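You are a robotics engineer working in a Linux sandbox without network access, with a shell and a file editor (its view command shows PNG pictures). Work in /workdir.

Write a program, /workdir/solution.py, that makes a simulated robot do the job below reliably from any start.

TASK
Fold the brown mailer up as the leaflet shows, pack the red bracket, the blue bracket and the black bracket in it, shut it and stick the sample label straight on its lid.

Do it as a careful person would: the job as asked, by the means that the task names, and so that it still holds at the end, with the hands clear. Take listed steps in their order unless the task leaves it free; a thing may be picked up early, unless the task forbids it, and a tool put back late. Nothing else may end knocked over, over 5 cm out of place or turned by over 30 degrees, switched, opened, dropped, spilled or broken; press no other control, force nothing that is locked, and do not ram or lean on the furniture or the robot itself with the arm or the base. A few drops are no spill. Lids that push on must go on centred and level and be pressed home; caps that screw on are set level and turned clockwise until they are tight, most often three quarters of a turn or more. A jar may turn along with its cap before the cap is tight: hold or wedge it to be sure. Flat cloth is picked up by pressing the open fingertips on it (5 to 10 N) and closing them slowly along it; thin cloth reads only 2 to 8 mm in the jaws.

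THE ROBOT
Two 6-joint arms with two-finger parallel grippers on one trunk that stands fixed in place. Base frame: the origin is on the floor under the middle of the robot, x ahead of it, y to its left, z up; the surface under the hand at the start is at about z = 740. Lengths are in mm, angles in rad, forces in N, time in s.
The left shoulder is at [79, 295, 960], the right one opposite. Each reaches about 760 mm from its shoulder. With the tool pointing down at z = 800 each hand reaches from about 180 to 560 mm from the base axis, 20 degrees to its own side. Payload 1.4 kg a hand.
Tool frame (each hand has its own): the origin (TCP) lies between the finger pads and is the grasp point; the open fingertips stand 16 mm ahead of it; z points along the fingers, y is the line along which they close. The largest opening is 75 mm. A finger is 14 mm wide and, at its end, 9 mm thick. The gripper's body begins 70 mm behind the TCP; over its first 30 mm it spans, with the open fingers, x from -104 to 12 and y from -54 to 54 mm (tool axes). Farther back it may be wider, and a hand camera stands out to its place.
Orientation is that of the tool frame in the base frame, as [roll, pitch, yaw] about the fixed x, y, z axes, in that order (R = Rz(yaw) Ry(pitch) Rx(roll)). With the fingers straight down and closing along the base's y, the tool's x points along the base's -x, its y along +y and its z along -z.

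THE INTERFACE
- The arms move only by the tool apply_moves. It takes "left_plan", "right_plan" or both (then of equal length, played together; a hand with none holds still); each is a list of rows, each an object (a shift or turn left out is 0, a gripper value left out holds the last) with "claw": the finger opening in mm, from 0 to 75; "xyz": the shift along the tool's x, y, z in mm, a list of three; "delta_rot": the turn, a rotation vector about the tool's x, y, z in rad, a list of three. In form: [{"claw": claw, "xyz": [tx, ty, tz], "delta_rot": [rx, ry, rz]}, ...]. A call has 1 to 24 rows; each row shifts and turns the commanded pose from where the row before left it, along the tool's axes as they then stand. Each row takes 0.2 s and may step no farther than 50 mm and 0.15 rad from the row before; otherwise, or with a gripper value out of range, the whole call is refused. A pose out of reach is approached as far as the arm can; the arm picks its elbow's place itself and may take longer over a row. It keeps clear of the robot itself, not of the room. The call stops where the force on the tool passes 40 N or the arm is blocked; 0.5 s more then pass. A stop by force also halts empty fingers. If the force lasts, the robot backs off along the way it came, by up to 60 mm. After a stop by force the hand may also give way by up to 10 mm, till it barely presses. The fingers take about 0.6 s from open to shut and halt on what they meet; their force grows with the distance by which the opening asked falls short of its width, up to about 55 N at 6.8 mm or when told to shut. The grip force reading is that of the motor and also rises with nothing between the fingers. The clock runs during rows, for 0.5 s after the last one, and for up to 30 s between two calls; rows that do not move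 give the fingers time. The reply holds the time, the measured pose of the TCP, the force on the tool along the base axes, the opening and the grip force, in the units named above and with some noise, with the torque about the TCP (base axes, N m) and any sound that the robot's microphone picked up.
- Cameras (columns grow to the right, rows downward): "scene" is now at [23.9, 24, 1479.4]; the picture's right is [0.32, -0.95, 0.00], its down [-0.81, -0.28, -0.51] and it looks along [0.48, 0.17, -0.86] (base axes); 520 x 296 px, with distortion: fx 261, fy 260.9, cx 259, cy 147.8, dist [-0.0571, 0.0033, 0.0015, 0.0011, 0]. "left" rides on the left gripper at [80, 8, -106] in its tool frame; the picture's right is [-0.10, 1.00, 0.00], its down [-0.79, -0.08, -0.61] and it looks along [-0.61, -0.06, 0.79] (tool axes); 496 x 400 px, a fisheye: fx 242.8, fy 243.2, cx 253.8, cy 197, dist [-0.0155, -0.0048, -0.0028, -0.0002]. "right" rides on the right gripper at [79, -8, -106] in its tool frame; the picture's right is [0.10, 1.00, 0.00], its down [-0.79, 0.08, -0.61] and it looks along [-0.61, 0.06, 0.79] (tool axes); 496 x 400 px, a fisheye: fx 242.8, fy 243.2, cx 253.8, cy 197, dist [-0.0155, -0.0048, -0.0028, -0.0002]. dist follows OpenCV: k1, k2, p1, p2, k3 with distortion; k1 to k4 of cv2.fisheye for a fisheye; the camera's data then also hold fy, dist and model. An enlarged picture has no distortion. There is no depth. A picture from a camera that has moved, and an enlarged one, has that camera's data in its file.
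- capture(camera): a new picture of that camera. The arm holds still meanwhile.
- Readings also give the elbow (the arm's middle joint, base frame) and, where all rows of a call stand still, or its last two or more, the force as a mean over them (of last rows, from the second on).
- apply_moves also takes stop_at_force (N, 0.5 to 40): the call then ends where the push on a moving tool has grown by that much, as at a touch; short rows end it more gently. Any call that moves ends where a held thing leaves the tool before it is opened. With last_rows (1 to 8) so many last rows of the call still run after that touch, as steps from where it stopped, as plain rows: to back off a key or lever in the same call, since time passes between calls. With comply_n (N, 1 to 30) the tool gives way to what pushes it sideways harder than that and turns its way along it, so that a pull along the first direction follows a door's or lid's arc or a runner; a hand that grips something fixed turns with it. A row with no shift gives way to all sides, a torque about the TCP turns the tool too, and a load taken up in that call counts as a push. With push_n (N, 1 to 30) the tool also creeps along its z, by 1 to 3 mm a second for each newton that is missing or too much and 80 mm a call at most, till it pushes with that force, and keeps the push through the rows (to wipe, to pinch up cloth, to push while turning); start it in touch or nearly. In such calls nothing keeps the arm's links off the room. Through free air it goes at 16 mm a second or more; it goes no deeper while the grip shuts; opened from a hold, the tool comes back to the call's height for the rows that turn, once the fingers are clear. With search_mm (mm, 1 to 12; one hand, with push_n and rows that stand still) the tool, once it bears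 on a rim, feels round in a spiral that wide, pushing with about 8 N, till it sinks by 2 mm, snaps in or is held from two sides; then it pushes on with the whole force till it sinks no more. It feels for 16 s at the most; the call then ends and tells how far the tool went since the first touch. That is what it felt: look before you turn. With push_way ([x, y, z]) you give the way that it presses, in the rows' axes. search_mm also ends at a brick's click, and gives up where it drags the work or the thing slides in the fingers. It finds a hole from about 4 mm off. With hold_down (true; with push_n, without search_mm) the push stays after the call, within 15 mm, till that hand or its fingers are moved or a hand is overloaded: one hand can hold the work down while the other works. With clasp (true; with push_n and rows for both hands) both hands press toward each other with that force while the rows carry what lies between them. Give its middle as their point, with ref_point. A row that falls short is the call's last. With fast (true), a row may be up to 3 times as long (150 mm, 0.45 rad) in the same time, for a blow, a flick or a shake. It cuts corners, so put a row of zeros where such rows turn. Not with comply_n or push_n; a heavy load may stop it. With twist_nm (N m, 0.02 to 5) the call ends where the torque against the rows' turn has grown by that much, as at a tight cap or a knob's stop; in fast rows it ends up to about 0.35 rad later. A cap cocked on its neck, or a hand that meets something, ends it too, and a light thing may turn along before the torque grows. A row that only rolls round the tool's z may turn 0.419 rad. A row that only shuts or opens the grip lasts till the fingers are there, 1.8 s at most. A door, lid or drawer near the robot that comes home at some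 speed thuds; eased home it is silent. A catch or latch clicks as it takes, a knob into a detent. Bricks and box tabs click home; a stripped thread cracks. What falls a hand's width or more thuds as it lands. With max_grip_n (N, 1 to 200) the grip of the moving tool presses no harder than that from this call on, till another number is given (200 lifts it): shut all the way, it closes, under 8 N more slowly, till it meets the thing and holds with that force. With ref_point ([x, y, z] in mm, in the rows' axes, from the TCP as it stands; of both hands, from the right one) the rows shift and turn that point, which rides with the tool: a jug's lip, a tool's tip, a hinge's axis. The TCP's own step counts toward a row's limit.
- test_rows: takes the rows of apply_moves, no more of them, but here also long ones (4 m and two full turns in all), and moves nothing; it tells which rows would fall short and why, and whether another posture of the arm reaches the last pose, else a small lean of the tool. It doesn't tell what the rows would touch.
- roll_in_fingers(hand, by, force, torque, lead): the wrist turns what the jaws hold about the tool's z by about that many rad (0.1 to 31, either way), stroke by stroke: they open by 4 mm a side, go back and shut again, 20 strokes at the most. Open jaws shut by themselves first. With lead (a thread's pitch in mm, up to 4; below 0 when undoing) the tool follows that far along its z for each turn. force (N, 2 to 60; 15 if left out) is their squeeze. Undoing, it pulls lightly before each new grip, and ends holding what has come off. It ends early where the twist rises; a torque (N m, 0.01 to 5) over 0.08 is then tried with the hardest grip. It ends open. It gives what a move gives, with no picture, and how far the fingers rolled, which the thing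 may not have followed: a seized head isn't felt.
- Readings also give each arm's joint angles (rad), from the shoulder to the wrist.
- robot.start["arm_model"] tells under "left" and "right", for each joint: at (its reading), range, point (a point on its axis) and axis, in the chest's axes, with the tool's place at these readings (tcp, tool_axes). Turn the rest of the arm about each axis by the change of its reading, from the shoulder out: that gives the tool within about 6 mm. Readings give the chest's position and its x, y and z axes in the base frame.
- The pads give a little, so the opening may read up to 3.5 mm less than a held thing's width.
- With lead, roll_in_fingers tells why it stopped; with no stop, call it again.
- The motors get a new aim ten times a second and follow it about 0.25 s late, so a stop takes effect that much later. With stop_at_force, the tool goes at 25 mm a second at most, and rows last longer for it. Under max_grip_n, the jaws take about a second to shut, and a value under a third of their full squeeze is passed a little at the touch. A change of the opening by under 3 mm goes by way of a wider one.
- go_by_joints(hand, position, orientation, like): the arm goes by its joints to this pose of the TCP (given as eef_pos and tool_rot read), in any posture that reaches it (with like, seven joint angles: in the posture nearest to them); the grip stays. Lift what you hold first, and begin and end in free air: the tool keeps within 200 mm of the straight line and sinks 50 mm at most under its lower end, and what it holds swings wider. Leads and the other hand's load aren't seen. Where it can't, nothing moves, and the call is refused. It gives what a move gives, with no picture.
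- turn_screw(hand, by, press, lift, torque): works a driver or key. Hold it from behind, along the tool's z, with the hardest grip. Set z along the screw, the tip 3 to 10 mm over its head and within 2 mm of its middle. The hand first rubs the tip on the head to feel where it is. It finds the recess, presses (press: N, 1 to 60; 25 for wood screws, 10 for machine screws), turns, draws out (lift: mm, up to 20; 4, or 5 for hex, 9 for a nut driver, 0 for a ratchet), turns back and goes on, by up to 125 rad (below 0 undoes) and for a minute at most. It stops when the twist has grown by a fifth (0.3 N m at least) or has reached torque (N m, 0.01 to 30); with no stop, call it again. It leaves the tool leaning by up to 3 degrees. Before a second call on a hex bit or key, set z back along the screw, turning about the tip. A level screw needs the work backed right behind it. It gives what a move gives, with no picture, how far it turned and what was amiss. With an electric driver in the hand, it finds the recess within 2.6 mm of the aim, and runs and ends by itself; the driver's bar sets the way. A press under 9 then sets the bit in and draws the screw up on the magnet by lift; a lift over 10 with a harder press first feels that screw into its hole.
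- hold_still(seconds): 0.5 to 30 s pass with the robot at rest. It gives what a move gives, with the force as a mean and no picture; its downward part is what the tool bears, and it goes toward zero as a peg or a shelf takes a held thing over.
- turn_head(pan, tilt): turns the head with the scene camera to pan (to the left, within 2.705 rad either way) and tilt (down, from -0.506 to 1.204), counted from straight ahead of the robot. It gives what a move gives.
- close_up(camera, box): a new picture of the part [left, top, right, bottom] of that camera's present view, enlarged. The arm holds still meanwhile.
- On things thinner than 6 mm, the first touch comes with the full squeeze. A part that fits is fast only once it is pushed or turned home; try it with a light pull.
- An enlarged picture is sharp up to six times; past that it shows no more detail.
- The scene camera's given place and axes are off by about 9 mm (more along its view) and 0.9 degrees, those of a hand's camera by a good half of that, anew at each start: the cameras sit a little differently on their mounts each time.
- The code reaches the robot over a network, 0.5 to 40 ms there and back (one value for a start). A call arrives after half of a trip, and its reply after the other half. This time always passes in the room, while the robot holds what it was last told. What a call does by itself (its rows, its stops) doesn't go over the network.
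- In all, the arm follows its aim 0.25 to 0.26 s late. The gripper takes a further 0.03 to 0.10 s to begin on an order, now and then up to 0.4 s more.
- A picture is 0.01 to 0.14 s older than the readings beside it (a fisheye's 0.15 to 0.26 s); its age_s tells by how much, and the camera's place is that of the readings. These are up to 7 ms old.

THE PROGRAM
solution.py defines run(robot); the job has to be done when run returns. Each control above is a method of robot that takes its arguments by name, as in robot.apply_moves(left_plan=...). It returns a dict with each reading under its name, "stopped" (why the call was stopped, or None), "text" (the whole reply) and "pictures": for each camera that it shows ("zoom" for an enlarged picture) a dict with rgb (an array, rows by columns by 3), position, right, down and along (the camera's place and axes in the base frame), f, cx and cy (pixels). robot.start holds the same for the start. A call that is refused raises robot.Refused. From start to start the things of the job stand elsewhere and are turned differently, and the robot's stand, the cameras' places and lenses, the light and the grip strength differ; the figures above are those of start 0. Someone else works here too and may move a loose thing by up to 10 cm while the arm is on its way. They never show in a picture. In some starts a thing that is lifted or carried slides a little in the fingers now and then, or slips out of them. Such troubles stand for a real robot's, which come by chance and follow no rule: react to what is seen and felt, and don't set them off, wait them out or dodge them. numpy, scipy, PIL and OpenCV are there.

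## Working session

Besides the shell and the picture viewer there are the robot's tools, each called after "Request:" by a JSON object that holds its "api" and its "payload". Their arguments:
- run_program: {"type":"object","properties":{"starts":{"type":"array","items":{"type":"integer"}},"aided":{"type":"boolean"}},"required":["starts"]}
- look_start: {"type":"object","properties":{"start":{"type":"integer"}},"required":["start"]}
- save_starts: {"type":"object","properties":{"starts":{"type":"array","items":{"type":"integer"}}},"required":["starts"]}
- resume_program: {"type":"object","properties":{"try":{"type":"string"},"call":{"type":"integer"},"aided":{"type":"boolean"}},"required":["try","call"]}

Start 0 reads:
clock: 0.0
left_eef_pos: [331.8, 217.4, 955.0]
left_tool_rot: [3.138, 0.007, -3.142]
left_wrist_force: [-0.3, 0.7, -0.4]
left_ft_torque: [0.01, -0.03, 0.02]
left_width: 75.0
left_grip_force: 0.0
left_joint angles: [0.258, 0.204, 0.0, 1.696, 1.234, 1.576, 0.258]
left_elbow: [129.9, 282.4, 1217.8]
right_eef_pos: [287.2, -427.8, 1006.5]
right_tool_rot: [-3.122, 0.002, 3.136]
right_wrist_force: [0.3, 0.1, 0.4]
right_ft_torque: [0.0, 0.0, 0.05]
right_width: 75.0
right_grip_force: 0.0
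right_joint angles: [-0.431, 0.101, 0.0, 1.613, 1.417, 1.588, -0.426]
right_elbow: [99.6, -320.1, 1224.7]
chest position: [0.1, 0.1, 959.8]
chest axes: [[1.0, -0.0004, 0.0], [0.0004, 1.0, 0.0], [0.0, 0.0, 1.0]]
head pan, tilt: [0.33, 1.035]
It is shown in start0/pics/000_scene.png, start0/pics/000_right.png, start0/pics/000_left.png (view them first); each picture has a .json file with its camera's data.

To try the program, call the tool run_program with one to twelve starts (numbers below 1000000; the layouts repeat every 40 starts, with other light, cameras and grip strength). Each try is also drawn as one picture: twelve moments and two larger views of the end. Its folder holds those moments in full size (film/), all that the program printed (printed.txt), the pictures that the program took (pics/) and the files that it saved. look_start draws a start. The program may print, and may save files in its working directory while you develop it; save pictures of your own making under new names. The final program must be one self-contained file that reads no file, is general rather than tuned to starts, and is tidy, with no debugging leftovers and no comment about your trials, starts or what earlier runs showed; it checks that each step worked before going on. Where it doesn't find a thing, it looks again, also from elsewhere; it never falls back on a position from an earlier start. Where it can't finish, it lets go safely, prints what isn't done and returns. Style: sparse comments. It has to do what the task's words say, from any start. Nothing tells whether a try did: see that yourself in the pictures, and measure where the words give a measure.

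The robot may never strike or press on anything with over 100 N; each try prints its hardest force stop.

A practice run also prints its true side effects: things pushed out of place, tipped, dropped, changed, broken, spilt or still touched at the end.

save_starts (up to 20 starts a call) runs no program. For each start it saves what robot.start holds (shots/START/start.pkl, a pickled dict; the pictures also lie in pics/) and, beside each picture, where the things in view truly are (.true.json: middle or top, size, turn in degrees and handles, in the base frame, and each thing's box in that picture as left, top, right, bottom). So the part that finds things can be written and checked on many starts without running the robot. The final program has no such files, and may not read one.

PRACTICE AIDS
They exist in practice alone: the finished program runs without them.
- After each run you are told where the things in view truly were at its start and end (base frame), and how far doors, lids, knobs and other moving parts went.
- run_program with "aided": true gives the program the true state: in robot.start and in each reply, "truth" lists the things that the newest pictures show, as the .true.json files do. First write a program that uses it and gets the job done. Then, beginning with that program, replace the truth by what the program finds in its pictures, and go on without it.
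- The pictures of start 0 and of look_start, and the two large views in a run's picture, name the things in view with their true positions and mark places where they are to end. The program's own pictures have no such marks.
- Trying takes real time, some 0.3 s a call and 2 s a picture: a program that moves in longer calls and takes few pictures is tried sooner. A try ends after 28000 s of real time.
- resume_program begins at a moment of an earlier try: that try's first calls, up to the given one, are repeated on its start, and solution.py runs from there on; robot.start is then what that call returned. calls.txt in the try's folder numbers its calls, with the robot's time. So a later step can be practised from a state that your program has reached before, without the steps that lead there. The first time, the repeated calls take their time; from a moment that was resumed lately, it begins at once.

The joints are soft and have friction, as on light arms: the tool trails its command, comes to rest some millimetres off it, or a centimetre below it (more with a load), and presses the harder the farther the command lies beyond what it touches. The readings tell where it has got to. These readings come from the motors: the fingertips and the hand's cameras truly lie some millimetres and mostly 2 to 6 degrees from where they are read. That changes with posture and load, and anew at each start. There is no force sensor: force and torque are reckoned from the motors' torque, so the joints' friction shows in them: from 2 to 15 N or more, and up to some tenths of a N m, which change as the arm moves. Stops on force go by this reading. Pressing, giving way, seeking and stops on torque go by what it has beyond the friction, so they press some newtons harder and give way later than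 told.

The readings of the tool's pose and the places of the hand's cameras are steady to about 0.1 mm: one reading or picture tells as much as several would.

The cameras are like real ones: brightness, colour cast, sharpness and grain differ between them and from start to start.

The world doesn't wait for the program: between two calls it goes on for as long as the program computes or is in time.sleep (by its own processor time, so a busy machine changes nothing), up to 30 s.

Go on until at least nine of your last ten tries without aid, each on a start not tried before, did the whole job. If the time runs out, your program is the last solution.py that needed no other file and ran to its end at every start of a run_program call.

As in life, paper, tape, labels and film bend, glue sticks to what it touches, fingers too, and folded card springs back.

```bash
cd /workdir; ls -laR . | head -50; cat start0/pics/*.json; nproc; free -g; python3 -c "import numpy, scipy, cv2, PIL; print(numpy.__version__, scipy.__version__, cv2.__version__, PIL.__version__)"
```

```text
.:
total 16
drwxr-xr-x  4 agent agent 4096 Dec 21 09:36 .
drwxr-xr-x 22 root  root  4096 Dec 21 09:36 ..
drwxr-xr-x  2 agent agent 4096 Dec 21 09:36 pics
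drwxr-xr-x  3 agent agent 4096 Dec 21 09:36 start0

./pics:
total 8
drwxr-xr-x 2 agent agent 4096 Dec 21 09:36 .
drwxr-xr-x 4 agent agent 4096 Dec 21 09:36 ..

./start0:
total 12
drwxr-xr-x 3 agent agent 4096 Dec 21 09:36 .
drwxr-xr-x 4 agent agent 4096 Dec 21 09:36 ..
drwxr-xr-x 2 agent agent 4096 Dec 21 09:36 pics

./start0/pics:
total 792
drwxr-xr-x 2 agent agent   4096 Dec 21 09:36 .
drwxr-xr-x 3 agent agent   4096 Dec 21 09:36 ..
-rw-r--r-- 1 agent agent    276 Jan  1  1970 000_left.json
-rw-r--r-- 1 agent agent 264573 Jan  1  1970 000_left.png
-rw-r--r-- 1 agent agent    275 Jan  1  1970 000_right.json
-rw-r--r-- 1 agent agent 283448 Jan  1  1970 000_right.png
-rw-r--r-- 1 agent agent    270 Jan  1  1970 000_scene.json
-rw-r--r-- 1 agent agent 234688 Jan  1  1970 000_scene.png
{"position": [251.8, 225.7, 1059.9], "right": [0.0963, 0.9954, 0.0039], "down": [0.7832, -0.0781, 0.6168], "along": [0.6143, -0.0564, -0.7871], "f": 242.8, "cx": 253.8, "cy": 197.0, "fy": 243.2, "dist": [-0.0155, -0.0048, -0.0028, -0.0002], "model": "fisheye", "age_s": 0.227}{"position": [207.5, -433.5, 1112.7], "right": [-0.0935, 0.9954, -0.0193], "down": [0.787, 0.0859, 0.6109], "along": [0.6098, 0.042, -0.7914], "f": 242.8, "cx": 253.8, "cy": 197.0, "fy": 243.2, "dist": [-0.0155, -0.0048, -0.0028, -0.0002], "model": "fisheye", "age_s": 0.195}{"position": [23.9, 24.0, 1479.4], "right": [0.3235, -0.9462, 0.0], "down": [-0.8138, -0.2782, -0.5103], "along": [0.4829, 0.1651, -0.86], "f": 261.0, "cx": 259.0, "cy": 147.8, "fy": 260.9, "dist": [-0.0571, 0.0033, 0.0015, 0.0011, 0], "model": "radial", "age_s": 0.029}2
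               total        used        free      shared  buff/cache   available
Mem:               3           0           3           0           0           3
Swap:              0           0           0
2.3.5 1.16.1 4.12.0 12.3.0
```

View /workdir/start0/pics/000_scene.png

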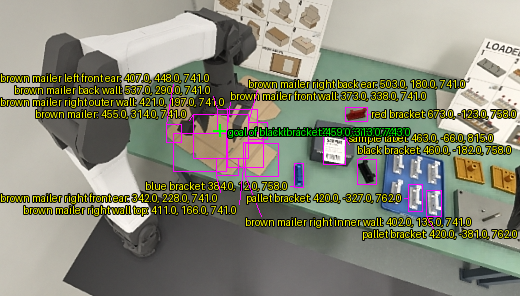

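View /workdir/start0/pics/000_right.png

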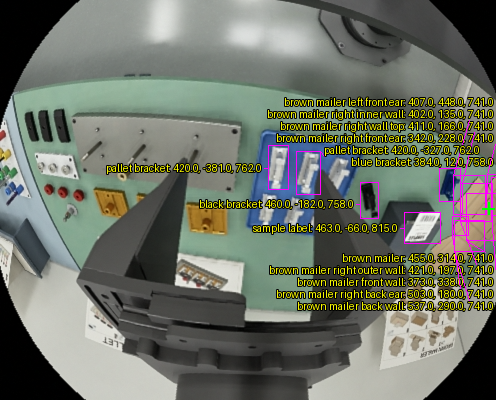

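View /workdir/start0/pics/000_left.png

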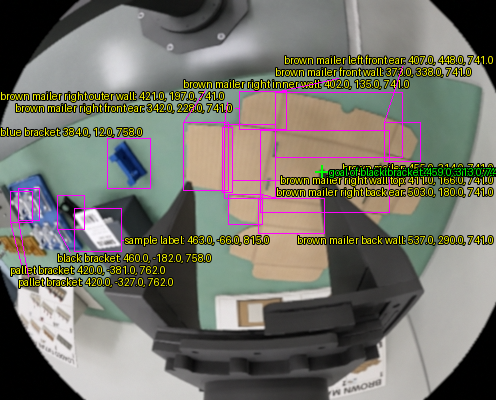

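Request:
{"api": "save_starts", "payload": {"starts": [0,1,2,3,4,5,6,7,8,9,10,11,12,13,14,15,16,17,18,19]}}

```text
shots/0: start.pkl, pics/000_scene.true.json, pics/000_right.true.json, pics/000_left.true.json
shots/1: start.pkl, pics/000_scene.true.json, pics/000_right.true.json, pics/000_left.true.json
shots/2: start.pkl, pics/000_scene.true.json, pics/000_right.true.json, pics/000_left.true.json
shots/3: start.pkl, pics/000_scene.true.json, pics/000_right.true.json, pics/000_left.true.json
shots/4: start.pkl, pics/000_scene.true.json, pics/000_right.true.json, pics/000_left.true.json
shots/5: start.pkl, pics/000_scene.true.json, pics/000_right.true.json, pics/000_left.true.json
shots/6: start.pkl, pics/000_scene.true.json, pics/000_right.true.json, pics/000_left.true.json
shots/7: start.pkl, pics/000_scene.true.json, pics/000_right.true.json, pics/000_left.true.json
shots/8: start.pkl, pics/000_scene.true.json, pics/000_right.true.json, pics/000_left.true.json
shots/9: start.pkl, pics/000_scene.true.json, pics/000_right.true.json, pics/000_left.true.json
shots/10: start.pkl, pics/000_scene.true.json, pics/000_right.true.json, pics/000_left.true.json
shots/11: start.pkl, pics/000_scene.true.json, pics/000_right.true.json, pics/000_left.true.json
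shots/12: start.pkl, pics/000_scene.true.json, pics/000_right.true.json, pics/000_left.true.json
shots/13: start.pkl, pics/000_scene.true.json, pics/000_right.true.json, pics/000_left.true.json
shots/14: start.pkl, pics/000_scene.true.json, pics/000_right.true.json, pics/000_left.true.json
shots/15: start.pkl, pics/000_scene.true.json, pics/000_right.true.json, pics/000_left.true.json
shots/16: start.pkl, pics/000_scene.true.json, pics/000_right.true.json, pics/000_left.true.json
shots/17: start.pkl, pics/000_scene.true.json, pics/000_right.true.json, pics/000_left.true.json
shots/18: start.pkl, pics/000_scene.true.json, pics/000_right.true.json, pics/000_left.true.json
shots/19: start.pkl, pics/000_scene.true.json, pics/000_right.true.json, pics/000_left.true.json
```

Request:
{"api": "save_starts", "payload": {"starts": [20,21,22,23,24,25,26,27,28,29,30,31,32,33,34,35,36,37,38,39]}}

```text
shots/20: start.pkl, pics/000_scene.true.json, pics/000_right.true.json, pics/000_left.true.json
shots/21: start.pkl, pics/000_scene.true.json, pics/000_right.true.json, pics/000_left.true.json
shots/22: start.pkl, pics/000_scene.true.json, pics/000_right.true.json, pics/000_left.true.json
shots/23: start.pkl, pics/000_scene.true.json, pics/000_right.true.json, pics/000_left.true.json
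shots/24: start.pkl, pics/000_scene.true.json, pics/000_right.true.json, pics/000_left.true.json
shots/25: start.pkl, pics/000_scene.true.json, pics/000_right.true.json, pics/000_left.true.json
shots/26: start.pkl, pics/000_scene.true.json, pics/000_right.true.json, pics/000_left.true.json
shots/27: start.pkl, pics/000_scene.true.json, pics/000_right.true.json, pics/000_left.true.json
shots/28: start.pkl, pics/000_scene.true.json, pics/000_right.true.json, pics/000_left.true.json
shots/29: start.pkl, pics/000_scene.true.json, pics/000_right.true.json, pics/000_left.true.json
shots/30: start.pkl, pics/000_scene.true.json, pics/000_right.true.json, pics/000_left.true.json
shots/31: start.pkl, pics/000_scene.true.json, pics/000_right.true.json, pics/000_left.true.json
shots/32: start.pkl, pics/000_scene.true.json, pics/000_right.true.json, pics/000_left.true.json
shots/33: start.pkl, pics/000_scene.true.json, pics/000_right.true.json, pics/000_left.true.json
shots/34: start.pkl, pics/000_scene.true.json, pics/000_right.true.json, pics/000_left.true.json
shots/35: start.pkl, pics/000_scene.true.json, pics/000_right.true.json, pics/000_left.true.json
shots/36: start.pkl, pics/000_scene.true.json, pics/000_right.true.json, pics/000_left.true.json
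shots/37: start.pkl, pics/000_scene.true.json, pics/000_right.true.json, pics/000_left.true.json
shots/38: start.pkl, pics/000_scene.true.json, pics/000_right.true.json, pics/000_left.true.json
shots/39: start.pkl, pics/000_scene.true.json, pics/000_right.true.json, pics/000_left.true.json
```

```bash
cd /workdir; ls -R shots/0; cat shots/0/pics/000_scene.true.json; echo; python3 -c "
import pickle
d=pickle.load(open('shots/0/start.pkl','rb'))
for k,v in d.items():
    if k=='pictures':
        for c,p in v.items(): print(c,{a:(b if a!='rgb' else b.shape) for a,b in p.items()})
    else: print(k,':',v)
"
```

```text
shots/0:
pics
start.pkl

shots/0/pics:
000_left.json
000_left.png
000_left.true.json
000_right.json
000_right.png
000_right.true.json
000_scene.json
000_scene.png
000_scene.true.json
{"time_s": 0.0, "things": [{"name": "brown mailer", "centre": [455.0, 314.0, 741.0], "size": [186.0, 113.0, 3.0], "yaw": -106.0, "tilt": 0, "foot_top_z": [740.0, 743.0], "box": [193, 114, 248, 158]}, {"name": "red bracket", "centre": [673.0, -123.0, 758.0], "size": [24.0, 66.0, 36.0], "yaw": -148.0, "tilt": 0, "foot_top_z": [740.0, 776.0], "box": [345, 107, 367, 121]}, {"name": "brown mailer inside", "top": [459.0, 313.0, 743.0], "size": [142.0, 86.0], "yaw": -106.0}, {"name": "blue bracket", "centre": [384.0, 12.0, 758.0], "size": [24.0, 66.0, 36.0], "yaw": -72.0, "tilt": 0, "foot_top_z": [740.0, 776.0], "box": [294, 163, 303, 187]}, {"name": "black bracket", "centre": [460.0, -182.0, 758.0], "size": [24.0, 66.0, 36.0], "yaw": 123.0, "tilt": 0, "foot_top_z": [740.0, 776.0], "box": [357, 159, 376, 184]}, {"name": "sample label", "centre": [463.0, -66.0, 815.0], "size": [60.0, 80.0, 0.0], "yaw": -83.0, "tilt": 0, "foot_top_z": [815.0, 816.0], "box": [323, 136, 345, 164]}, {"name":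 "brown mailer right front ear", "centre": [342.0, 228.0, 741.0], "handles": [[340.0, 208.0, 741.0]], "moves": "turns", "axis": [-0.96, 0.28, 0.0], "pivot": [347.0, 252.0, 741.0], "now": -0.0, "shut_open": [90.0, 0.0], "box": [216, 158, 238, 175]}, {"name": "brown mailer right outer wall", "centre": [421.0, 197.0, 741.0], "moves": "turns", "axis": [-0.96, 0.28, 0.0], "pivot": [429.0, 225.0, 741.0], "now": -0.0, "shut_open": [90.0, 0.0], "box": [227, 133, 263, 167]}, {"name": "brown mailer right wall top", "centre": [411.0, 166.0, 741.0], "moves": "turns", "axis": [-0.96, 0.28, 0.0], "pivot": [412.0, 169.0, 741.0], "now": 0.0, "shut_open": [90.0, 0.0], "box": [243, 142, 263, 167]}, {"name": "brown mailer right inner wall", "centre": [402.0, 135.0, 741.0], "handles": [[397.0, 115.0, 741.0]], "moves": "turns", "axis": [-0.96, 0.28, 0.0], "pivot": [411.0, 163.0, 741.0], "now": 0.0, "shut_open": [90.0, 0.0], "box": [245, 143, 278, 176]}, {"name": "brown mailer front wall", "centre": [373.0, 338.0, 741.0], "moves": "turns", "axis": [0.28, 0.96, 0.0], "pivot": [401.0, 330.0, 741.0], "now": 0.0, "shut_open": [90.0, 0.0], "box": [173, 133, 226, 171]}, {"name": "brown mailer right back ear", "centre": [503.0, 180.0, 741.0], "handles": [[494.0, 163.0, 741.0]], "moves": "turns", "axis": [-0.96, 0.28, 0.0], "pivot": [513.0, 204.0, 741.0], "now": 0.0, "shut_open": [90.0, 0.0], "box": [248, 122, 267, 139]}, {"name": "pallet bracket", "centre": [420.0, -381.0, 762.0], "size": [24.0, 66.0, 36.0], "yaw": -87.0, "tilt": 0, "foot_top_z": [744.0, 780.0], "box": [426, 190, 441, 216]}, {"name": "pallet bracket", "centre": [420.0, -327.0, 762.0], "size": [24.0, 66.0, 36.0], "yaw": -90.0, "tilt": 0, "foot_top_z": [744.0, 780.0], "box": [408, 184, 422, 211]}, {"name": "brown mailer back wall", "centre":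 [537.0, 290.0, 741.0], "moves": "turns", "axis": [-0.28, -0.96, 0.0], "pivot": [509.0, 298.0, 741.0], "now": -0.0, "shut_open": [90.0, 0.0], "box": [217, 109, 257, 133]}, {"name": "brown mailer left front ear", "centre": [407.0, 448.0, 741.0], "handles": [[416.0, 466.0, 741.0]], "moves": "turns", "axis": [0.96, -0.28, 0.0], "pivot": [398.0, 425.0, 741.0], "now": -0.0, "shut_open": [90.0, 0.0], "box": [166, 124, 181, 142]}]}
stopped : None
text : clock: 0.0
left_eef_pos: [331.8, 217.4, 955.0]
left_tool_rot: [3.138, 0.007, -3.142]
left_wrist_force: [-0.3, 0.7, -0.4]
left_ft_torque: [0.01, -0.03, 0.02]
left_width: 75.0
left_grip_force: 0.0
left_joint angles: [0.258, 0.204, 0.0, 1.696, 1.234, 1.576, 0.258]
left_elbow: [129.9, 282.4, 1217.8]
right_eef_pos: [287.2, -427.8, 1006.5]
right_tool_rot: [-3.122, 0.002, 3.136]
right_wrist_force: [0.3, 0.1, 0.4]
right_ft_torque: [0.0, 0.0, 0.05]
right_width: 75.0
right_grip_force: 0.0
right_joint angles: [-0.431, 0.101, 0.0, 1.613, 1.417, 1.588, -0.426]
right_elbow: [99.6, -320.1, 1224.7]
chest position: [0.1, 0.1, 959.8]
chest axes: [[1.0, -0.0004, 0.0], [0.0004, 1.0, 0.0], [0.0, 0.0, 1.0]]
head pan, tilt: [0.33, 1.035]
clock : 0.0
left_eef_pos : [331.8, 217.4, 955.0]
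left_tool_rot : [3.138, 0.007, -3.142]
left_wrist_force : [-0.3, 0.7, -0.4]
left_ft_torque : [0.01, -0.03, 0.02]
left_width : 75.0
left_grip_force : 0.0
left_joint angles : [0.258, 0.204, 0.0, 1.696, 1.234, 1.576, 0.258]
left_elbow : [129.9, 282.4, 1217.8]
right_eef_pos : [287.2, -427.8, 1006.5]
right_tool_rot : [-3.122, 0.002, 3.136]
right_wrist_force : [0.3, 0.1, 0.4]
right_ft_torque : [0.0, 0.0, 0.05]
right_width : 75.0
right_grip_force : 0.0
right_joint angles : [-0.431, 0.101, 0.0, 1.613, 1.417, 1.588, -0.426]
right_elbow : [99.6, -320.1, 1224.7]
chest position : [0.1, 0.1, 959.8]
chest axes : [[1.0, -0.0004, 0.0], [0.0004, 1.0, 0.0], [0.0, 0.0, 1.0]]
head pan, tilt : [0.33, 1.035]
scene {'position': array([  23.9,   24. , 1479.4]), 'right': array([ 0.3235, -0.9462,  0.    ]), 'down': array([-0.8138, -0.2782, -0.5103]), 'along': array([ 0.4829,  0.1651, -0.86  ]), 'f': 261.0, 'cx': 259.0, 'cy': 147.8, 'fy': 260.9, 'dist': array([-0.0571,  0.0033,  0.0015,  0.0011,  0.    ]), 'model': 'radial', 'age_s': 0.029, 'rgb': (296, 520, 3)}
right {'position': array([ 207.5, -433.5, 1112.7]), 'right': array([-0.0935,  0.9954, -0.0193]), 'down': array([0.787 , 0.0859, 0.6109]), 'along': array([ 0.6098,  0.042 , -0.7914]), 'f': 242.8, 'cx': 253.8, 'cy': 197.0, 'fy': 243.2, 'dist': array([-0.0155, -0.0048, -0.0028, -0.0002]), 'model': 'fisheye', 'age_s': 0.195, 'rgb': (400, 496, 3)}
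left {'position': array([ 251.8,  225.7, 1059.9]), 'right': array([0.0963, 0.9954, 0.0039]), 'down': array([ 0.7832, -0.0781,  0.6168]), 'along': array([ 0.6143, -0.0564, -0.7871]), 'f': 242.8, 'cx': 253.8, 'cy': 197.0, 'fy': 243.2, 'dist': array([-0.0155, -0.0048, -0.0028, -0.0002]), 'model': 'fisheye', 'age_s': 0.227, 'rgb': (400, 496, 3)}
arm_model : {'left': {'at': [0.25796, 0.20438, 0.0, 1.69698, 1.23395, 1.57568, 0.25883], 'range': [[-2.58309, 3.01942], [-1.53589, 2.05949], [0.0, 0.0], [0.03491, 3.05433], [-1.53589, 1.53589], [0.03491, 3.10669], [-2.05949, 2.05949]], 'point': [[60.0, 300.0, -40.9], [79.3, 294.9, 0.0], [79.3, 294.9, 0.0], [131.1, 281.2, 258.5], [374.0, 217.1, 235.8], [412.7, 207.0, 162.0], [374.8, 217.2, 126.5]], 'axis': [[0.0, 0.0, -1.0], [0.255, 0.9669, 0.0], [0.0, 0.0, 0.0], [0.255, 0.9669, 0.0], [0.255, 0.9669, 0.0], [0.9669, -0.255, 0.0063], [-0.0073, -0.0031, 1.0]], 'slides': [False, False, False, False, False, False, False], 'tcp': [331.7, 217.5, -4.9], 'tool_axes': [[-1.0, -0.001, -0.0073], [-0.001, 1.0, 0.0031], [0.0073, 0.0031, -1.0]]}, 'right': {'at': [-0.43075, 0.10123, 0.0, 1.61321, 1.41791, 1.58773, -0.42638], 'range': [[-2.58309, 3.01942], [-1.53589, 2.05949], [0.0, 0.0], [0.03491, 3.05433], [-1.53589, 1.53589], [0.03491, 3.10669], [-2.05949, 2.05949]], 'point': [[60.0, -300.0, -40.9], [78.2, -308.3, 0.0], [78.2, -308.3, 0.0], [102.4, -319.5, 262.6], [330.6, -424.3, 286.9], [367.1, -441.1, 213.3], [331.2, -425.3, 177.7]], 'axis': [[0.0, 0.0, 1.0], [0.4176, 0.9086, 0.0], [0.0, 0.0, 0.0], [0.4176, 0.9086, 0.0], [0.4176, 0.9086, 0.0], [-0.9086, 0.4176, -0.0092], [0.0013, -0.0193, -0.9998]], 'slides': [False, False, False, False, False, False, False], 'tcp': [287.4, -427.6, 46.6], 'tool_axes': [[-1.0, 0.0044, -0.0014], [0.0045, 0.9998, -0.0193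], [0.0013, -0.0193, -0.9998]]}}
```

```bash
cd /workdir; mkdir -p tmp; python3 -c "
import json,glob
for s in range(40):
    seen={}
    for c in ['scene','left','right']:
        for t in json.load(open(f'shots/{s}/pics/000_{c}.true.json'))['things']:
            seen[t['name']]=t
    def f(n):
        t=seen.get(n)
        return '-' if t is None else f\"{t['centre'][0]:.0f},{t['centre'][1]:.0f},{t['centre'][2]:.0f} {t['yaw']:.0f}\"
    print(s,'|',f('brown mailer'),seen.get('brown mailer',{}).get('size'),'|',f('red bracket'),'|',f('blue bracket'),'|',f('black bracket'),'|',f('sample label'))
names=set()
for s in range(40):
    for c in ['scene','left','right']:
        for t in json.load(open(f'shots/{s}/pics/000_{c}.true.json'))['things']:
            names.add(t['name'])
print(sorted(names))
"
python3 -c "
from PIL import Image
import pickle
ims=[Image.fromarray(pickle.load(open(f'shots/{s}/start.pkl','rb'))['pictures']['scene']['rgb']) for s in range(12)]
W=Image.new('RGB',(520*3,296*4))
for i,im in enumerate(ims): W.paste(im,((i%3)*520,(i//3)*296))
W.save('tmp/m.png')
"
```

```text
0 | 455,314,741 -106 [186.0, 113.0, 3.0] | 673,-123,758 -148 | 384,12,758 -72 | 460,-182,758 123 | 463,-66,815 -83
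1 | 345,305,741 -87 [186.0, 113.0, 3.0] | 275,-84,758 -68 | 436,-114,758 73 | 452,89,758 -61 | 534,54,815 -100
2 | 447,358,741 -94 [186.0, 113.0, 3.0] | 392,-94,758 -6 | 465,75,758 -50 | 352,83,758 161 | 627,105,815 -123
3 | 495,240,741 34 [186.0, 113.0, 3.0] | 337,16,758 -76 | 368,-122,758 -20 | 567,-151,758 92 | 525,-8,815 -73
4 | 465,251,741 -92 [186.0, 113.0, 3.0] | 360,16,758 -96 | 370,-50,758 73 | 460,-139,758 37 | 590,-102,815 -70
5 | 407,179,741 -103 [186.0, 113.0, 3.0] | 312,-198,758 -6 | 480,-72,758 41 | 345,-109,758 161 | 445,-232,815 -55
6 | 451,53,741 -86 [186.0, 113.0, 3.0] | 473,-246,758 -1 | 364,-201,758 106 | 401,-269,758 -48 | 614,-165,815 -74
7 | 503,136,741 -20 [186.0, 113.0, 3.0] | 361,7,758 73 | 453,-27,758 80 | 357,-282,758 65 | 458,-154,815 -122
8 | 417,227,741 -102 [186.0, 113.0, 3.0] | 341,-51,758 98 | 399,-117,758 -109 | 379,-206,758 37 | 502,-132,815 -65
9 | 477,277,741 -74 [186.0, 113.0, 3.0] | 448,-11,758 -116 | 401,-157,758 -39 | 646,-160,758 95 | 625,-52,815 -94
10 | 409,98,741 -73 [186.0, 113.0, 3.0] | 294,-107,758 175 | 441,-193,758 -25 | 349,-281,758 49 | 563,-57,815 -110
11 | 323,171,741 -112 [186.0, 113.0, 3.0] | 396,-100,758 -151 | 406,-191,758 70 | 306,-162,758 86 | 509,-153,815 -70
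12 | 531,77,741 11 [186.0, 113.0, 3.0] | 478,-102,758 -43 | 538,-336,758 37 | 399,-252,758 38 | 617,-220,815 -89
13 | 378,186,741 -81 [186.0, 113.0, 3.0] | 474,-72,758 -11 | 312,-95,758 -91 | 350,-219,758 17 | 532,-51,815 -83
14 | 427,281,741 -118 [186.0, 113.0, 3.0] | 506,-126,758 -99 | 465,37,758 -95 | 395,-26,758 -92 | 611,-14,815 -77
15 | 405,302,741 -69 [186.0, 113.0, 3.0] | 474,-1,758 112 | 352,72,758 -22 | 371,-56,758 55 | 594,-27,815 -114
16 | 478,246,741 -131 [186.0, 113.0, 3.0] | 532,-75,758 -164 | 468,-211,758 18 | 440,-72,758 -155 | 678,-155,815 -101
17 | 479,167,741 -66 [186.0, 113.0, 3.0] | 345,5,758 58 | 635,-202,758 101 | 391,-75,758 85 | 450,-186,815 -81
18 | 419,288,741 -78 [186.0, 113.0, 3.0] | 364,-11,758 82 | 444,-30,758 -15 | 444,-165,758 83 | 564,-81,815 -69
19 | 438,272,741 53 [186.0, 113.0, 3.0] | 323,24,758 -176 | 432,50,758 -67 | 338,-126,758 156 | 495,-103,815 -57
20 | 326,261,741 -81 [186.0, 113.0, 3.0] | 484,105,758 168 | 257,-154,758 -65 | 351,-36,758 24 | 480,-89,815 -117
21 | 491,282,741 18 [186.0, 113.0, 3.0] | 429,67,758 -5 | 506,47,758 98 | 398,-126,758 104 | 522,-89,815 -62
22 | 376,210,741 -119 [186.0, 113.0, 3.0] | 341,-170,758 -79 | 429,-232,758 -17 | 323,-75,758 -169 | 561,-126,815 -76
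23 | 315,187,741 -85 [186.0, 113.0, 3.0] | 356,-220,758 70 | 327,-299,758 84 | 304,-122,758 -16 | 437,-170,815 -75
24 | 501,293,741 -87 [186.0, 113.0, 3.0] | 382,82,758 176 | 627,-133,758 63 | 466,-69,758 30 | 666,19,815 -101
25 | 445,152,741 -15 [186.0, 113.0, 3.0] | 384,-105,758 125 | 498,-57,758 -138 | 283,-175,758 -177 | 476,-219,815 -85
26 | 359,222,741 -115 [186.0, 113.0, 3.0] | 339,-134,758 114 | 378,-9,758 172 | 341,-221,758 43 | 461,-158,815 -73
27 | 505,308,741 -86 [186.0, 113.0, 3.0] | 400,29,758 -75 | 542,23,758 -50 | 413,-59,758 -154 | 622,-44,815 -88
28 | 420,157,741 -74 [186.0, 113.0, 3.0] | 578,-227,758 -92 | 454,-134,758 -53 | 411,-236,758 -66 | 620,-106,815 -74
29 | 486,194,741 18 [186.0, 113.0, 3.0] | 297,-23,758 -38 | 532,-200,758 -91 | 380,-186,758 -62 | 568,-62,815 -81
30 | 429,249,741 -115 [186.0, 113.0, 3.0] | 388,-96,758 -167 | 404,-185,758 -84 | 310,-97,758 86 | 497,-62,815 -115
31 | 462,99,741 10 [186.0, 113.0, 3.0] | 339,-274,758 93 | 324,-80,758 -126 | 515,-137,758 -88 | 439,-268,815 -82
32 | 440,287,741 -79 [186.0, 113.0, 3.0] | 562,115,758 15 | 538,-72,758 -12 | 442,-130,758 5 | 598,-54,815 -85
33 | 400,306,741 -115 [186.0, 113.0, 3.0] | 465,52,758 -23 | 328,-170,758 78 | 306,26,758 122 | 423,-95,815 -97
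34 | 514,278,741 41 [186.0, 113.0, 3.0] | 455,33,758 95 | 392,-70,758 -60 | 387,-172,758 -58 | 534,-110,815 -104
35 | 448,314,741 -90 [186.0, 113.0, 3.0] | 392,26,758 13 | 507,3,758 16 | 402,-64,758 -68 | 588,-48,815 -97
36 | 458,269,741 -71 [186.0, 113.0, 3.0] | 422,-191,758 90 | 647,26,758 36 | 378,-39,758 -154 | 601,-104,815 -82
37 | 501,258,741 -85 [186.0, 113.0, 3.0] | 646,54,758 -16 | 483,-73,758 90 | 612,-158,758 50 | 735,38,815 -102
38 | 404,88,741 -58 [186.0, 113.0, 3.0] | 316,-170,758 -11 | 440,-279,758 -141 | 407,-167,758 7 | 572,-117,815 -94
39 | 395,105,741 -8 [186.0, 113.0, 3.0] | 350,-98,758 -72 | 530,-329,758 -54 | 242,-257,758 156 | 441,-147,815 -70
['black bracket', 'blue bracket', 'brown mailer', 'brown mailer back wall', 'brown mailer front wall', 'brown mailer inside', 'brown mailer left back ear', 'brown mailer left front ear', 'brown mailer left inner wall', 'brown mailer left lid wing', 'brown mailer left outer wall', 'brown mailer left wall top', 'brown mailer lid', 'brown mailer right back ear', 'brown mailer right front ear', 'brown mailer right inner wall', 'brown mailer right lid wing', 'brown mailer right outer wall', 'brown mailer right wall top', 'label feeder', 'pallet bracket', 'red bracket', 'sample label', 'shallow bracket tray']
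```

View /workdir/tmp/m.png

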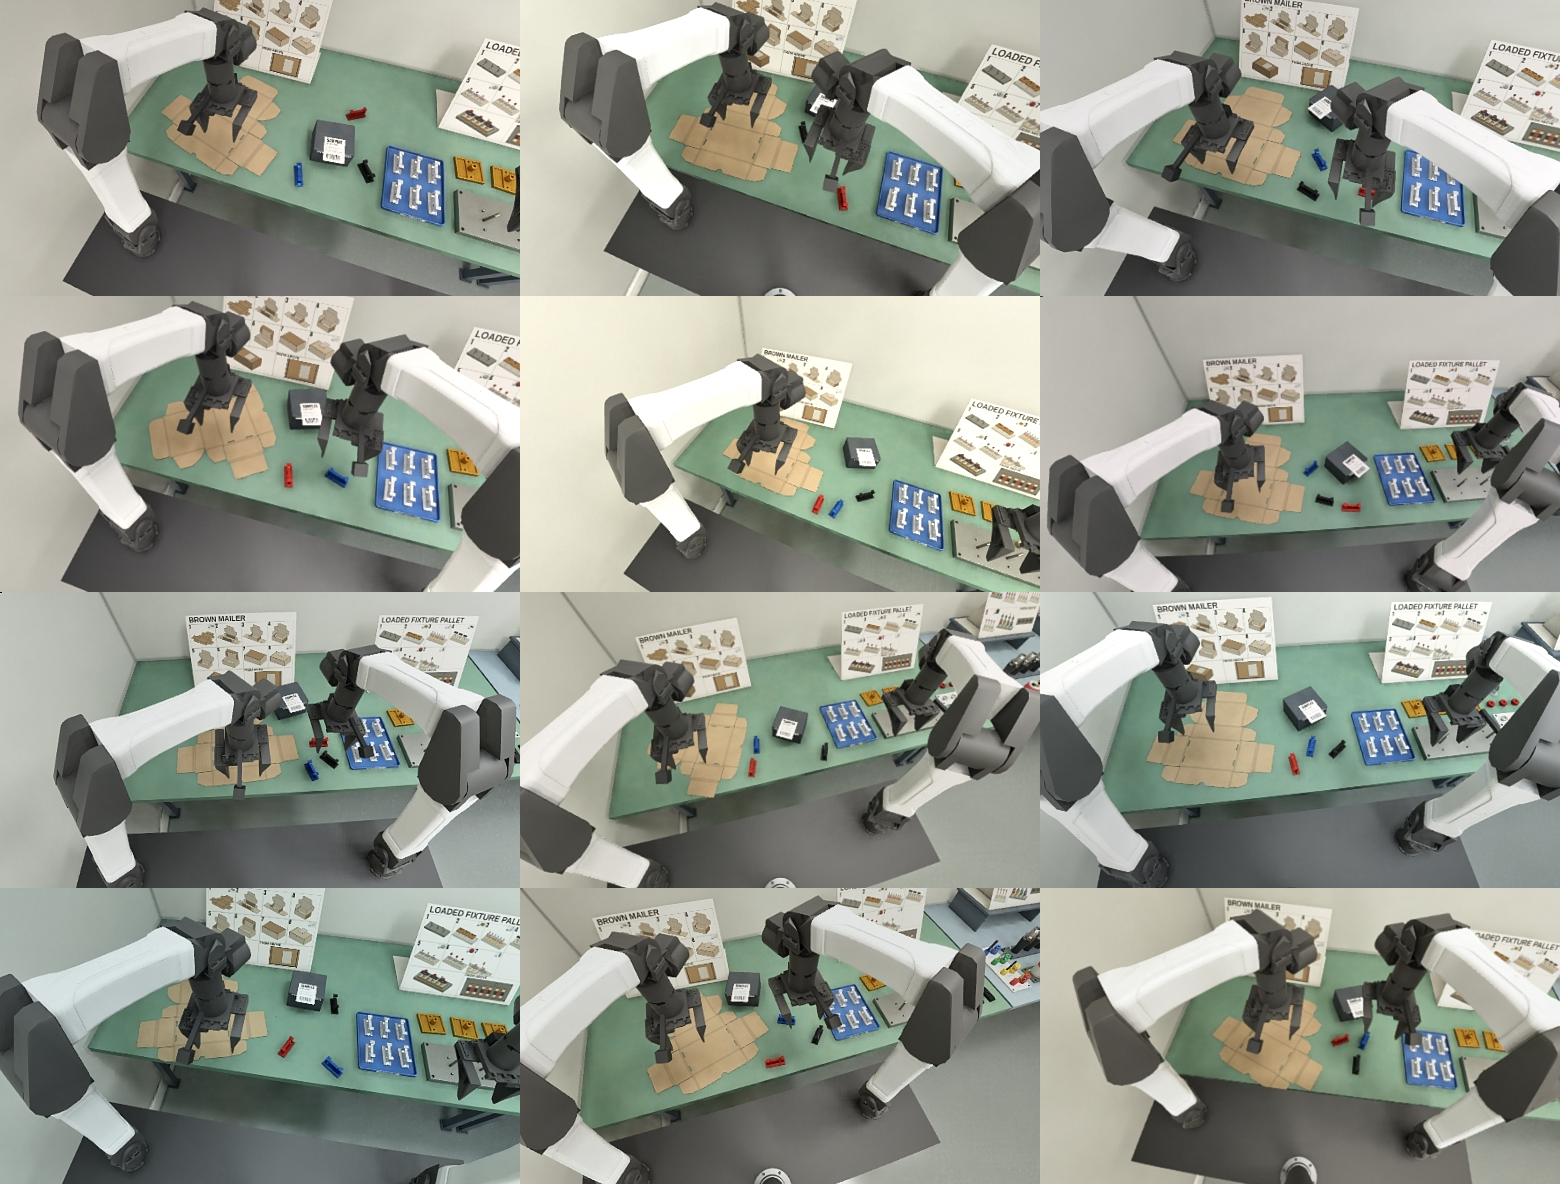

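```bash
cd /workdir; cat > solution.py <<'EOF'
import numpy as np, json
from PIL import Image
def run(robot):
    print(robot.start.get('truth'))
    r = robot.close_up(camera='scene', box=[180,15,300,105])
    print(r['text'])
    print({k:(v if k!='rgb' else v.shape) for k,v in r['pictures']['zoom'].items()})
    r = robot.close_up(camera='scene', box=[185,20,245,65])
    r = robot.close_up(camera='scene', box=[240,20,300,65])
    r = robot.close_up(camera='scene', box=[185,55,245,100])
    r = robot.close_up(camera='scene', box=[240,55,300,100])
    r = robot.go_by_joints(hand='left', position=[250,480,1000], orientation=[3.14159,0,3.14159])
    print(r['text'])
    r = robot.go_by_joints(hand='right', position=[250,-480,1000], orientation=[3.14159,0,3.14159])
    print(r['text'])
    r = robot.capture(camera='scene')
    print(r['text'])
    print(r.keys())
    r = robot.close_up(camera='scene', box=[160,100,320,220])
    r = robot.close_up(camera='scene', box=[260,80,350,140])
    r = robot.close_up(camera='scene', box=[275,130,345,200])
    r = robot.apply_moves(left_plan=[{"claw":0,"xyz":[0,0,10]}])
    print(r['text'], r.keys(), r['pictures'].keys())
    print(json.dumps(r.get('truth')))
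EOF
```

```text
(no output)
```

Request:
{"api": "run_program", "payload": {"starts": [6], "aided": true}}

```text
start 6: the program ran to its end; ended at 4 s after 12 calls; force stops 0; side effects: none; picture: runs/003_start6/film.png
truly, at the start (base frame, mm): brown mailer middle [451.0, 53.0, 741.0], turned -86.0 degrees; red bracket middle [473.0, -246.0, 758.0], turned -1.0 degrees; brown mailer inside top [455.0, 53.0, 743.0], turned -86.0 degrees; blue bracket middle [364.0, -201.0, 758.0], turned 106.0 degrees; black bracket middle [401.0, -269.0, 758.0], turned -48.0 degrees; sample label middle [614.0, -165.0, 815.0], turned -74.0 degrees; brown mailer front wall middle [367.0, 46.0, 741.0], turned to 0.0 degrees (shut 90.0, open 0.0); brown mailer right front ear middle [376.0, -68.0, 741.0], turned to -0.0 degrees (shut 90.0, open 0.0); brown mailer right inner wall middle [466.0, -134.0, 741.0], turned to 0.0 degrees (shut 90.0, open 0.0); brown mailer left front ear middle [359.0, 161.0, 741.0], turned to -0.0 degrees (shut 90.0, open 0.0); pallet bracket middle [420.0, -373.0, 762.0], turned -93.0 degrees; brown mailer right wall top middle [463.0, -102.0, 741.0], turned to 0.0 degrees (shut 90.0, open 0.0); brown mailer right outer wall middle [461.0, -70.0, 741.0], turned to -0.0 degrees (shut 90.0, open 0.0); pallet bracket middle [420.0, -427.0, 762.0], turned -90.0 degrees; brown mailer left outer wall middle [442.0, 175.0, 741.0], turned to -0.0 degrees (shut 90.0, open 0.0); pallet bracket middle [520.0, -373.0, 762.0], turned -88.0 degrees
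truly, at the end (base frame, mm): brown mailer middle [451.0, 53.0, 741.0], turned -86.0 degrees; red bracket middle [473.0, -246.0, 758.0], turned -1.0 degrees; brown mailer inside top [455.0, 53.0, 743.0], turned -86.0 degrees; blue bracket middle [364.0, -201.0, 758.0], turned 106.0 degrees; black bracket middle [401.0, -269.0, 758.0], turned -48.0 degrees; sample label middle [614.0, -165.0, 815.0], turned -74.0 degrees; pallet bracket middle [420.0, -481.0, 762.0], turned -87.0 degrees; pallet bracket middle [420.0, -427.0, 762.0], turned -90.0 degrees; pallet bracket middle [420.0, -373.0, 762.0], turned -93.0 degrees; shallow bracket tray middle [470.0, -427.0, 747.0], turned -90.0 degrees; pallet bracket middle [520.0, -481.0, 762.0], turned -89.0 degrees; pallet bracket middle [520.0, -427.0, 762.0], turned -92.0 degrees; pallet bracket middle [520.0, -373.0, 762.0], turned -88.0 degrees; brown mailer left inner wall middle [437.0, 239.0, 741.0], turned to 0.0 degrees (shut 90.0, open 0.0); brown mailer left wall top middle [440.0, 207.0, 741.0], turned to 0.0 degrees (shut 90.0, open 0.0); brown mailer left front ear middle [359.0, 161.0, 741.0], turned to -0.0 degrees (shut 90.0, open 0.0)
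truly, parts that move: brown mailer front wall turns from 90 (shut) to 0 (open) degrees: 0 at the start, 0 to 0 on the way, 0 at the end; brown mailer right front ear turns from 90 (shut) to 0 (open) degrees: -0 at the start, -0 to -0 on the way, -0 at the end; brown mailer right inner wall turns from 90 (shut) to 0 (open) degrees: 0 at the start, 0 to 0 on the way, 0 at the end; brown mailer left front ear turns from 90 (shut) to 0 (open) degrees: -0 at the start, -0 to -0 on the way, -0 at the end; brown mailer right wall top turns from 90 (shut) to 0 (open) degrees: 0 at the start, 0 to 0 on the way, 0 at the end; brown mailer right outer wall turns from 90 (shut) to 0 (open) degrees: -0 at the start, -0 to -0 on the way, -0 at the end; brown mailer left outer wall turns from 90 (shut) to 0 (open) degrees: -0 at the start, -0 to -0 on the way, -0 at the end; brown mailer right back ear turns from 90 (shut) to 0 (open) degrees: 0 at the start, 0 to 0 on the way, 0 at the end
 'pictures']) dict_keys([])
[{"name": "brown mailer", "centre": [451.0, 53.0, 741.0], "size": [186.0, 113.0, 3.0], "yaw": -86.0, "tilt": 0, "foot_top_z": [740.0, 743.0]}, {"name": "red bracket", "centre": [473.0, -246.0, 758.0], "size": [24.0, 66.0, 36.0], "yaw": -1.0, "tilt": 0, "foot_top_z": [740.0, 776.0]}, {"name": "brown mailer inside", "top": [455.0, 53.0, 743.0], "size": [142.0, 86.0], "yaw": -86.0}, {"name": "blue bracket", "centre": [364.0, -201.0, 758.0], "size": [24.0, 66.0, 36.0], "yaw": 106.0, "tilt": 0, "foot_top_z": [740.0, 776.0]}, {"name": "black bracket", "centre": [401.0, -269.0, 758.0], "size": [24.0, 66.0, 36.0], "yaw": -48.0, "tilt": 0, "foot_top_z": [740.0, 776.0]}, {"name": "sample label", "centre": [614.0, -165.0, 815.0], "size": [60.0, 80.0, 0.0], "yaw": -74.0, "tilt": 0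, "foot_top_z": [815.0, 816.0]}, {"name": "pallet bracket", "centre": [420.0, -481.0, 762.0], "size": [24.0, 66.0, 36.0], "yaw": -87.0, "tilt": 0, "foot_top_z": [744.0, 780.0]}, {"name": "pallet bracket", "centre": [420.0, -427.0, 762.0], "size": [24.0, 66.0, 36.0], "yaw": -90.0, "tilt": 0, "foot_top_z": [744.0, 780.0]}, {"name": "pallet bracket", "centre": [420.0, -373.0, 762.0], "size": [24.0, 66.0, 36.0], "yaw": -93.0, "tilt": 0, "foot_top_z": [744.0, 780.0]}, {"name": "shallow bracket tray", "centre": [470.0, -427.0, 747.0], "size": [180.0, 220.0, 14.0], "yaw": -90.0, "tilt": 0, "foot_top_z": [740.0, 754.0]}, {"name": "pallet bracket", "centre": [520.0, -481.0, 762.0], "size": [24.0, 66.0, 36.0], "yaw": -89.0, "tilt": 0, "foot_top_z": [744.0, 780.0]}, {"name": "pallet bracket", "centre": [520.0, -427.0, 762.0], "size": [24.0, 66.0, 36.0], "yaw": -92.0, "tilt": 0, "foot_top_z": [744.0, 780.0]}, {"name": "pallet bracket", "centre": [520.0, -373.0, 762.0], "size": [24.0, 66.0, 36.0], "yaw": -88.0, "tilt": 0, "foot_top_z": [744.0, 780.0]}, {"name": "brown mailer left inner wall", "centre": [437.0, 239.0, 741.0], "handles": [[436.0, 259.0, 741.0]], "moves": "turns", "axis": [1.0, 0.08, 0.0], "pivot": [440.0, 210.0, 741.0], "now": 0.0, "shut_open": [90.0, 0.0]}, {"name": "brown mailer left wall top", "centre": [440.0, 207.0, 741.0], "moves": "turns", "axis": [1.0, 0.08, 0.0], "pivot": [440.0, 203.0, 741.0], "now": 0.0, "shut_open": [90.0, 0.0]}, {"name": "brown mailer left front ear", "centre": [359.0, 161.0, 741.0], "handles": [[361.0, 181.0, 741.0]], "moves": "turns", "axis": [1.0, 0.08, 0.0], "pivot": [359.0, 136.0, 741.0], "now": -0.0, "shut_open": [90.0, 0.0]}]
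```

```bash
cd /workdir; ls -R runs/003_start6 | head -60; cut -c1-600 runs/003_start6/printed.txt; cat runs/003_start6/calls.txt
```

```text
runs/003_start6:
calls.txt
film
film.png
pics
printed.txt
solution.py

runs/003_start6/film:
00_0s.png
01_0s.png
02_0s.png
03_3s.png
04_3s.png
05_3s.png
06_3s.png
07_3s.png
08_3s.png
09_4s.png
10_4s.png
11_4s.png

runs/003_start6/pics:
000_left.json
000_left.png
000_right.json
000_right.png
000_scene.json
000_scene.png
001_zoom.json
001_zoom.png
002_zoom.json
002_zoom.png
003_zoom.json
003_zoom.png
004_zoom.json
004_zoom.png
005_zoom.json
005_zoom.png
008_scene.json
008_scene.png
009_zoom.json
009_zoom.png
010_zoom.json
010_zoom.png
011_zoom.json
011_zoom.png
[{'name': 'brown mailer', 'centre': [451.0, 53.0, 741.0], 'size': [186.0, 113.0, 3.0], 'yaw': -86.0, 'tilt': 0, 'foot_top_z': [740.0, 743.0]}, {'name': 'red bracket', 'centre': [473.0, -246.0, 758.0], 'size': [24.0, 66.0, 36.0], 'yaw': -1.0, 'tilt': 0, 'foot_top_z': [740.0, 776.0]}, {'name': 'brown mailer inside', 'top': [455.0, 53.0, 743.0], 'size': [142.0, 86.0], 'yaw': -86.0}, {'name': 'blue bracket', 'centre': [364.0, -201.0, 758.0], 'size': [24.0, 66.0, 36.0], 'yaw': 106.0, 'tilt': 0, 'foot_top_z': [740.0, 776.0]}, {'name': 'black bracket', 'centre': [401.0, -269.0, 758.0], 'size': [24.0,
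3.16 times; it has an f, cx and cy of its own
{'position': array([  30.8,   -4. , 1481.8]), 'right': array([-0.0513, -0.9987,  0.    ]), 'down': array([-0.8394,  0.0431, -0.5418]), 'along': array([ 0.541 , -0.0278, -0.8405]), 'f': 762.7, 'cx': 322.3, 'cy': 430.7, 'age_s': 0.096, 'rgb': (295, 520, 3)}
clock: 1.8
left_eef_pos: [254.3, 479.9, 999.9]
left_tool_rot: [3.124, -0.004, 3.126]
left_wrist_force: [5.5, -1.6, 1.8]
left_ft_torque: [0.08, 0.0, 0.03]
left_width: 75.2
left_grip_force: 0.1
left_joint angles: [-0.635, 0.094, 0.0, 1.648, 1.391, 1.587, -0.651]
left_elbow: [97.4, 328.3, 1222.0]
right_eef_pos: [332.9, -213.9, 955.5]
right_tool_rot: [3.136, 0.005, 3.14]
right_wrist_force: [0.6, -0.3, -0.2]
right_ft_torque: [0.01, -0.01, 0.0]
right_width: 74.8
right_grip_force: 0.0
right_joint angles: [0.264, 0.213, 0.0, 1.686, 1.237, 1.567, 0.265]
right_elbow: [134.3, -282.1, 1216.7]
the left forearm leant on something, up to 7 N
chest position: [0.0, -0.1, 960.0]
chest axes: [[1.0, 0.0001, -0.0001], [-0.0001, 1.0, 0.0001], [0.0001, -0.0001, 1.0]]
head pan, tilt: [-0.051, 0.998]
clock: 3.1
left_eef_pos: [254.1, 479.8, 1000.0]
left_tool_rot: [3.126, -0.006, 3.128]
left_wrist_force: [4.2, -1.6, 1.6]
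left_ft_torque: [0.09, 0.01, 0.05]
left_width: 75.2
left_grip_force: 0.1
left_joint angles: [-0.637, 0.094, 0.0, 1.648, 1.393, 1.587, -0.651]
left_elbow: [97.4, 328.3, 1222.0]
right_eef_pos: [250.3, -481.9, 998.1]
right_tool_rot: [-3.134, -0.005, -3.138]
right_wrist_force: [-2.4, 5.6, -3.5]
right_ft_torque: [-0.16, -0.1, -0.07]
right_width: 74.8
right_grip_force: 0.1
right_joint angles: [-0.654, 0.094, 0.0, 1.656, 1.393, 1.58, -0.658]
right_elbow: [94.1, -325.6, 1223.8]
the left forearm leant on something, up to 5 N
chest position: [-0.1, -0.2, 960.0]
chest axes: [[1.0, -0.0001, 0.0], [0.0001, 1.0, 0.0002], [0.0, -0.0002, 1.0]]
head pan, tilt: [-0.051, 0.998]
taken
dict_keys(['stopped', 'text', 'taken', 'truth', 'pictures'])
clock: 4.3
left_eef_pos: [252.5, 478.0, 991.8]
left_tool_rot: [3.137, 0.0, 3.124]
left_wrist_force: [1.4, -1.9, 0.8]
left_ft_torque: [0.05, 0.04, 0.03]
left_width: 0.0
left_grip_force: 37.7
left_joint angles: [-0.641, 0.086, 0.0, 1.689, 1.361, 1.574, -0.658]
left_elbow: [93.1, 324.6, 1222.5]
right_eef_pos: [250.8, -482.0, 998.1]
right_tool_rot: [-3.133, -0.003, -3.138]
right_wrist_force: [1.3, 0.4, -0.3]
right_ft_torque: [-0.06, 0.0, 0.0]
right_width: 74.8
right_grip_force: 0.1
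right_joint angles: [-0.654, 0.094, 0.0, 1.656, 1.389, 1.58, -0.656]
right_elbow: [94.1, -325.6, 1223.8]
left joints allow a turn about the tool's z of: [1.396, -2.967]
the left forearm leant on something, up to 5 N
chest position: [0.0, -0.1, 960.0]
chest axes: [[1.0, 0.0, 0.0], [0.0, 1.0, 0.0001], [0.0, -0.0001, 1.0]]
head pan, tilt: [-0.051, 0.998] dict_keys(['stopped', 'text', 'clock', 'left_eef_pos', 'left_tool_rot', 'left_wrist_force', 'left_ft_torque', 'left_width', 'left_grip_force', 'left_joint angles', 'left_elbow', 'right_eef_pos', 'right_tool_rot', 'right_wrist_force', 'right_ft_torque', 'right_width', 'right_grip_force', 'right_joint angles', 'right_elbow', "left joints allow a turn about the tool's z of", 'the left forearm leant on something, up to 5 N', 'chest position', 'chest axes', 'head pan, tilt', 'truth', 'pictures']) dict_keys([])
[{"name": "brown mailer", "centre": [451.0, 53.0, 741.0], "size": [186.0, 113.0, 3.0], "yaw": -86.0, "tilt": 0, "foot_top_z": [740.0, 743.0]}, {"name": "red bracket", "centre": [473.0, -246.0, 758.0], "size": [24.0, 66.0, 36.0], "yaw": -1.0, "tilt": 0, "foot_top_z": [740.0, 776.0]}, {"name": "brown mailer inside", "top": [455.0, 53.0, 743.0], "size": [142.0, 86.0], "yaw": -86.0}, {"name": "blue bracket", "centre": [364.0, -201.0, 758.0], "size": [24.0, 66.0, 36.0], "yaw": 106.0, "tilt": 0, "foot_top_z": [740.0, 776.0]}, {"name": "black bracket", "centre": [401.0, -269.0, 758.0], "size": [24.0,
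1 0.0 s close_up
2 0.0 s close_up
3 0.0 s close_up
4 0.1 s close_up
5 0.1 s close_up
6 1.8 s go_by_joints
7 3.1 s go_by_joints
8 3.1 s capture
9 3.1 s close_up
10 3.1 s close_up
11 3.1 s close_up
12 4.3 s apply_moves
```

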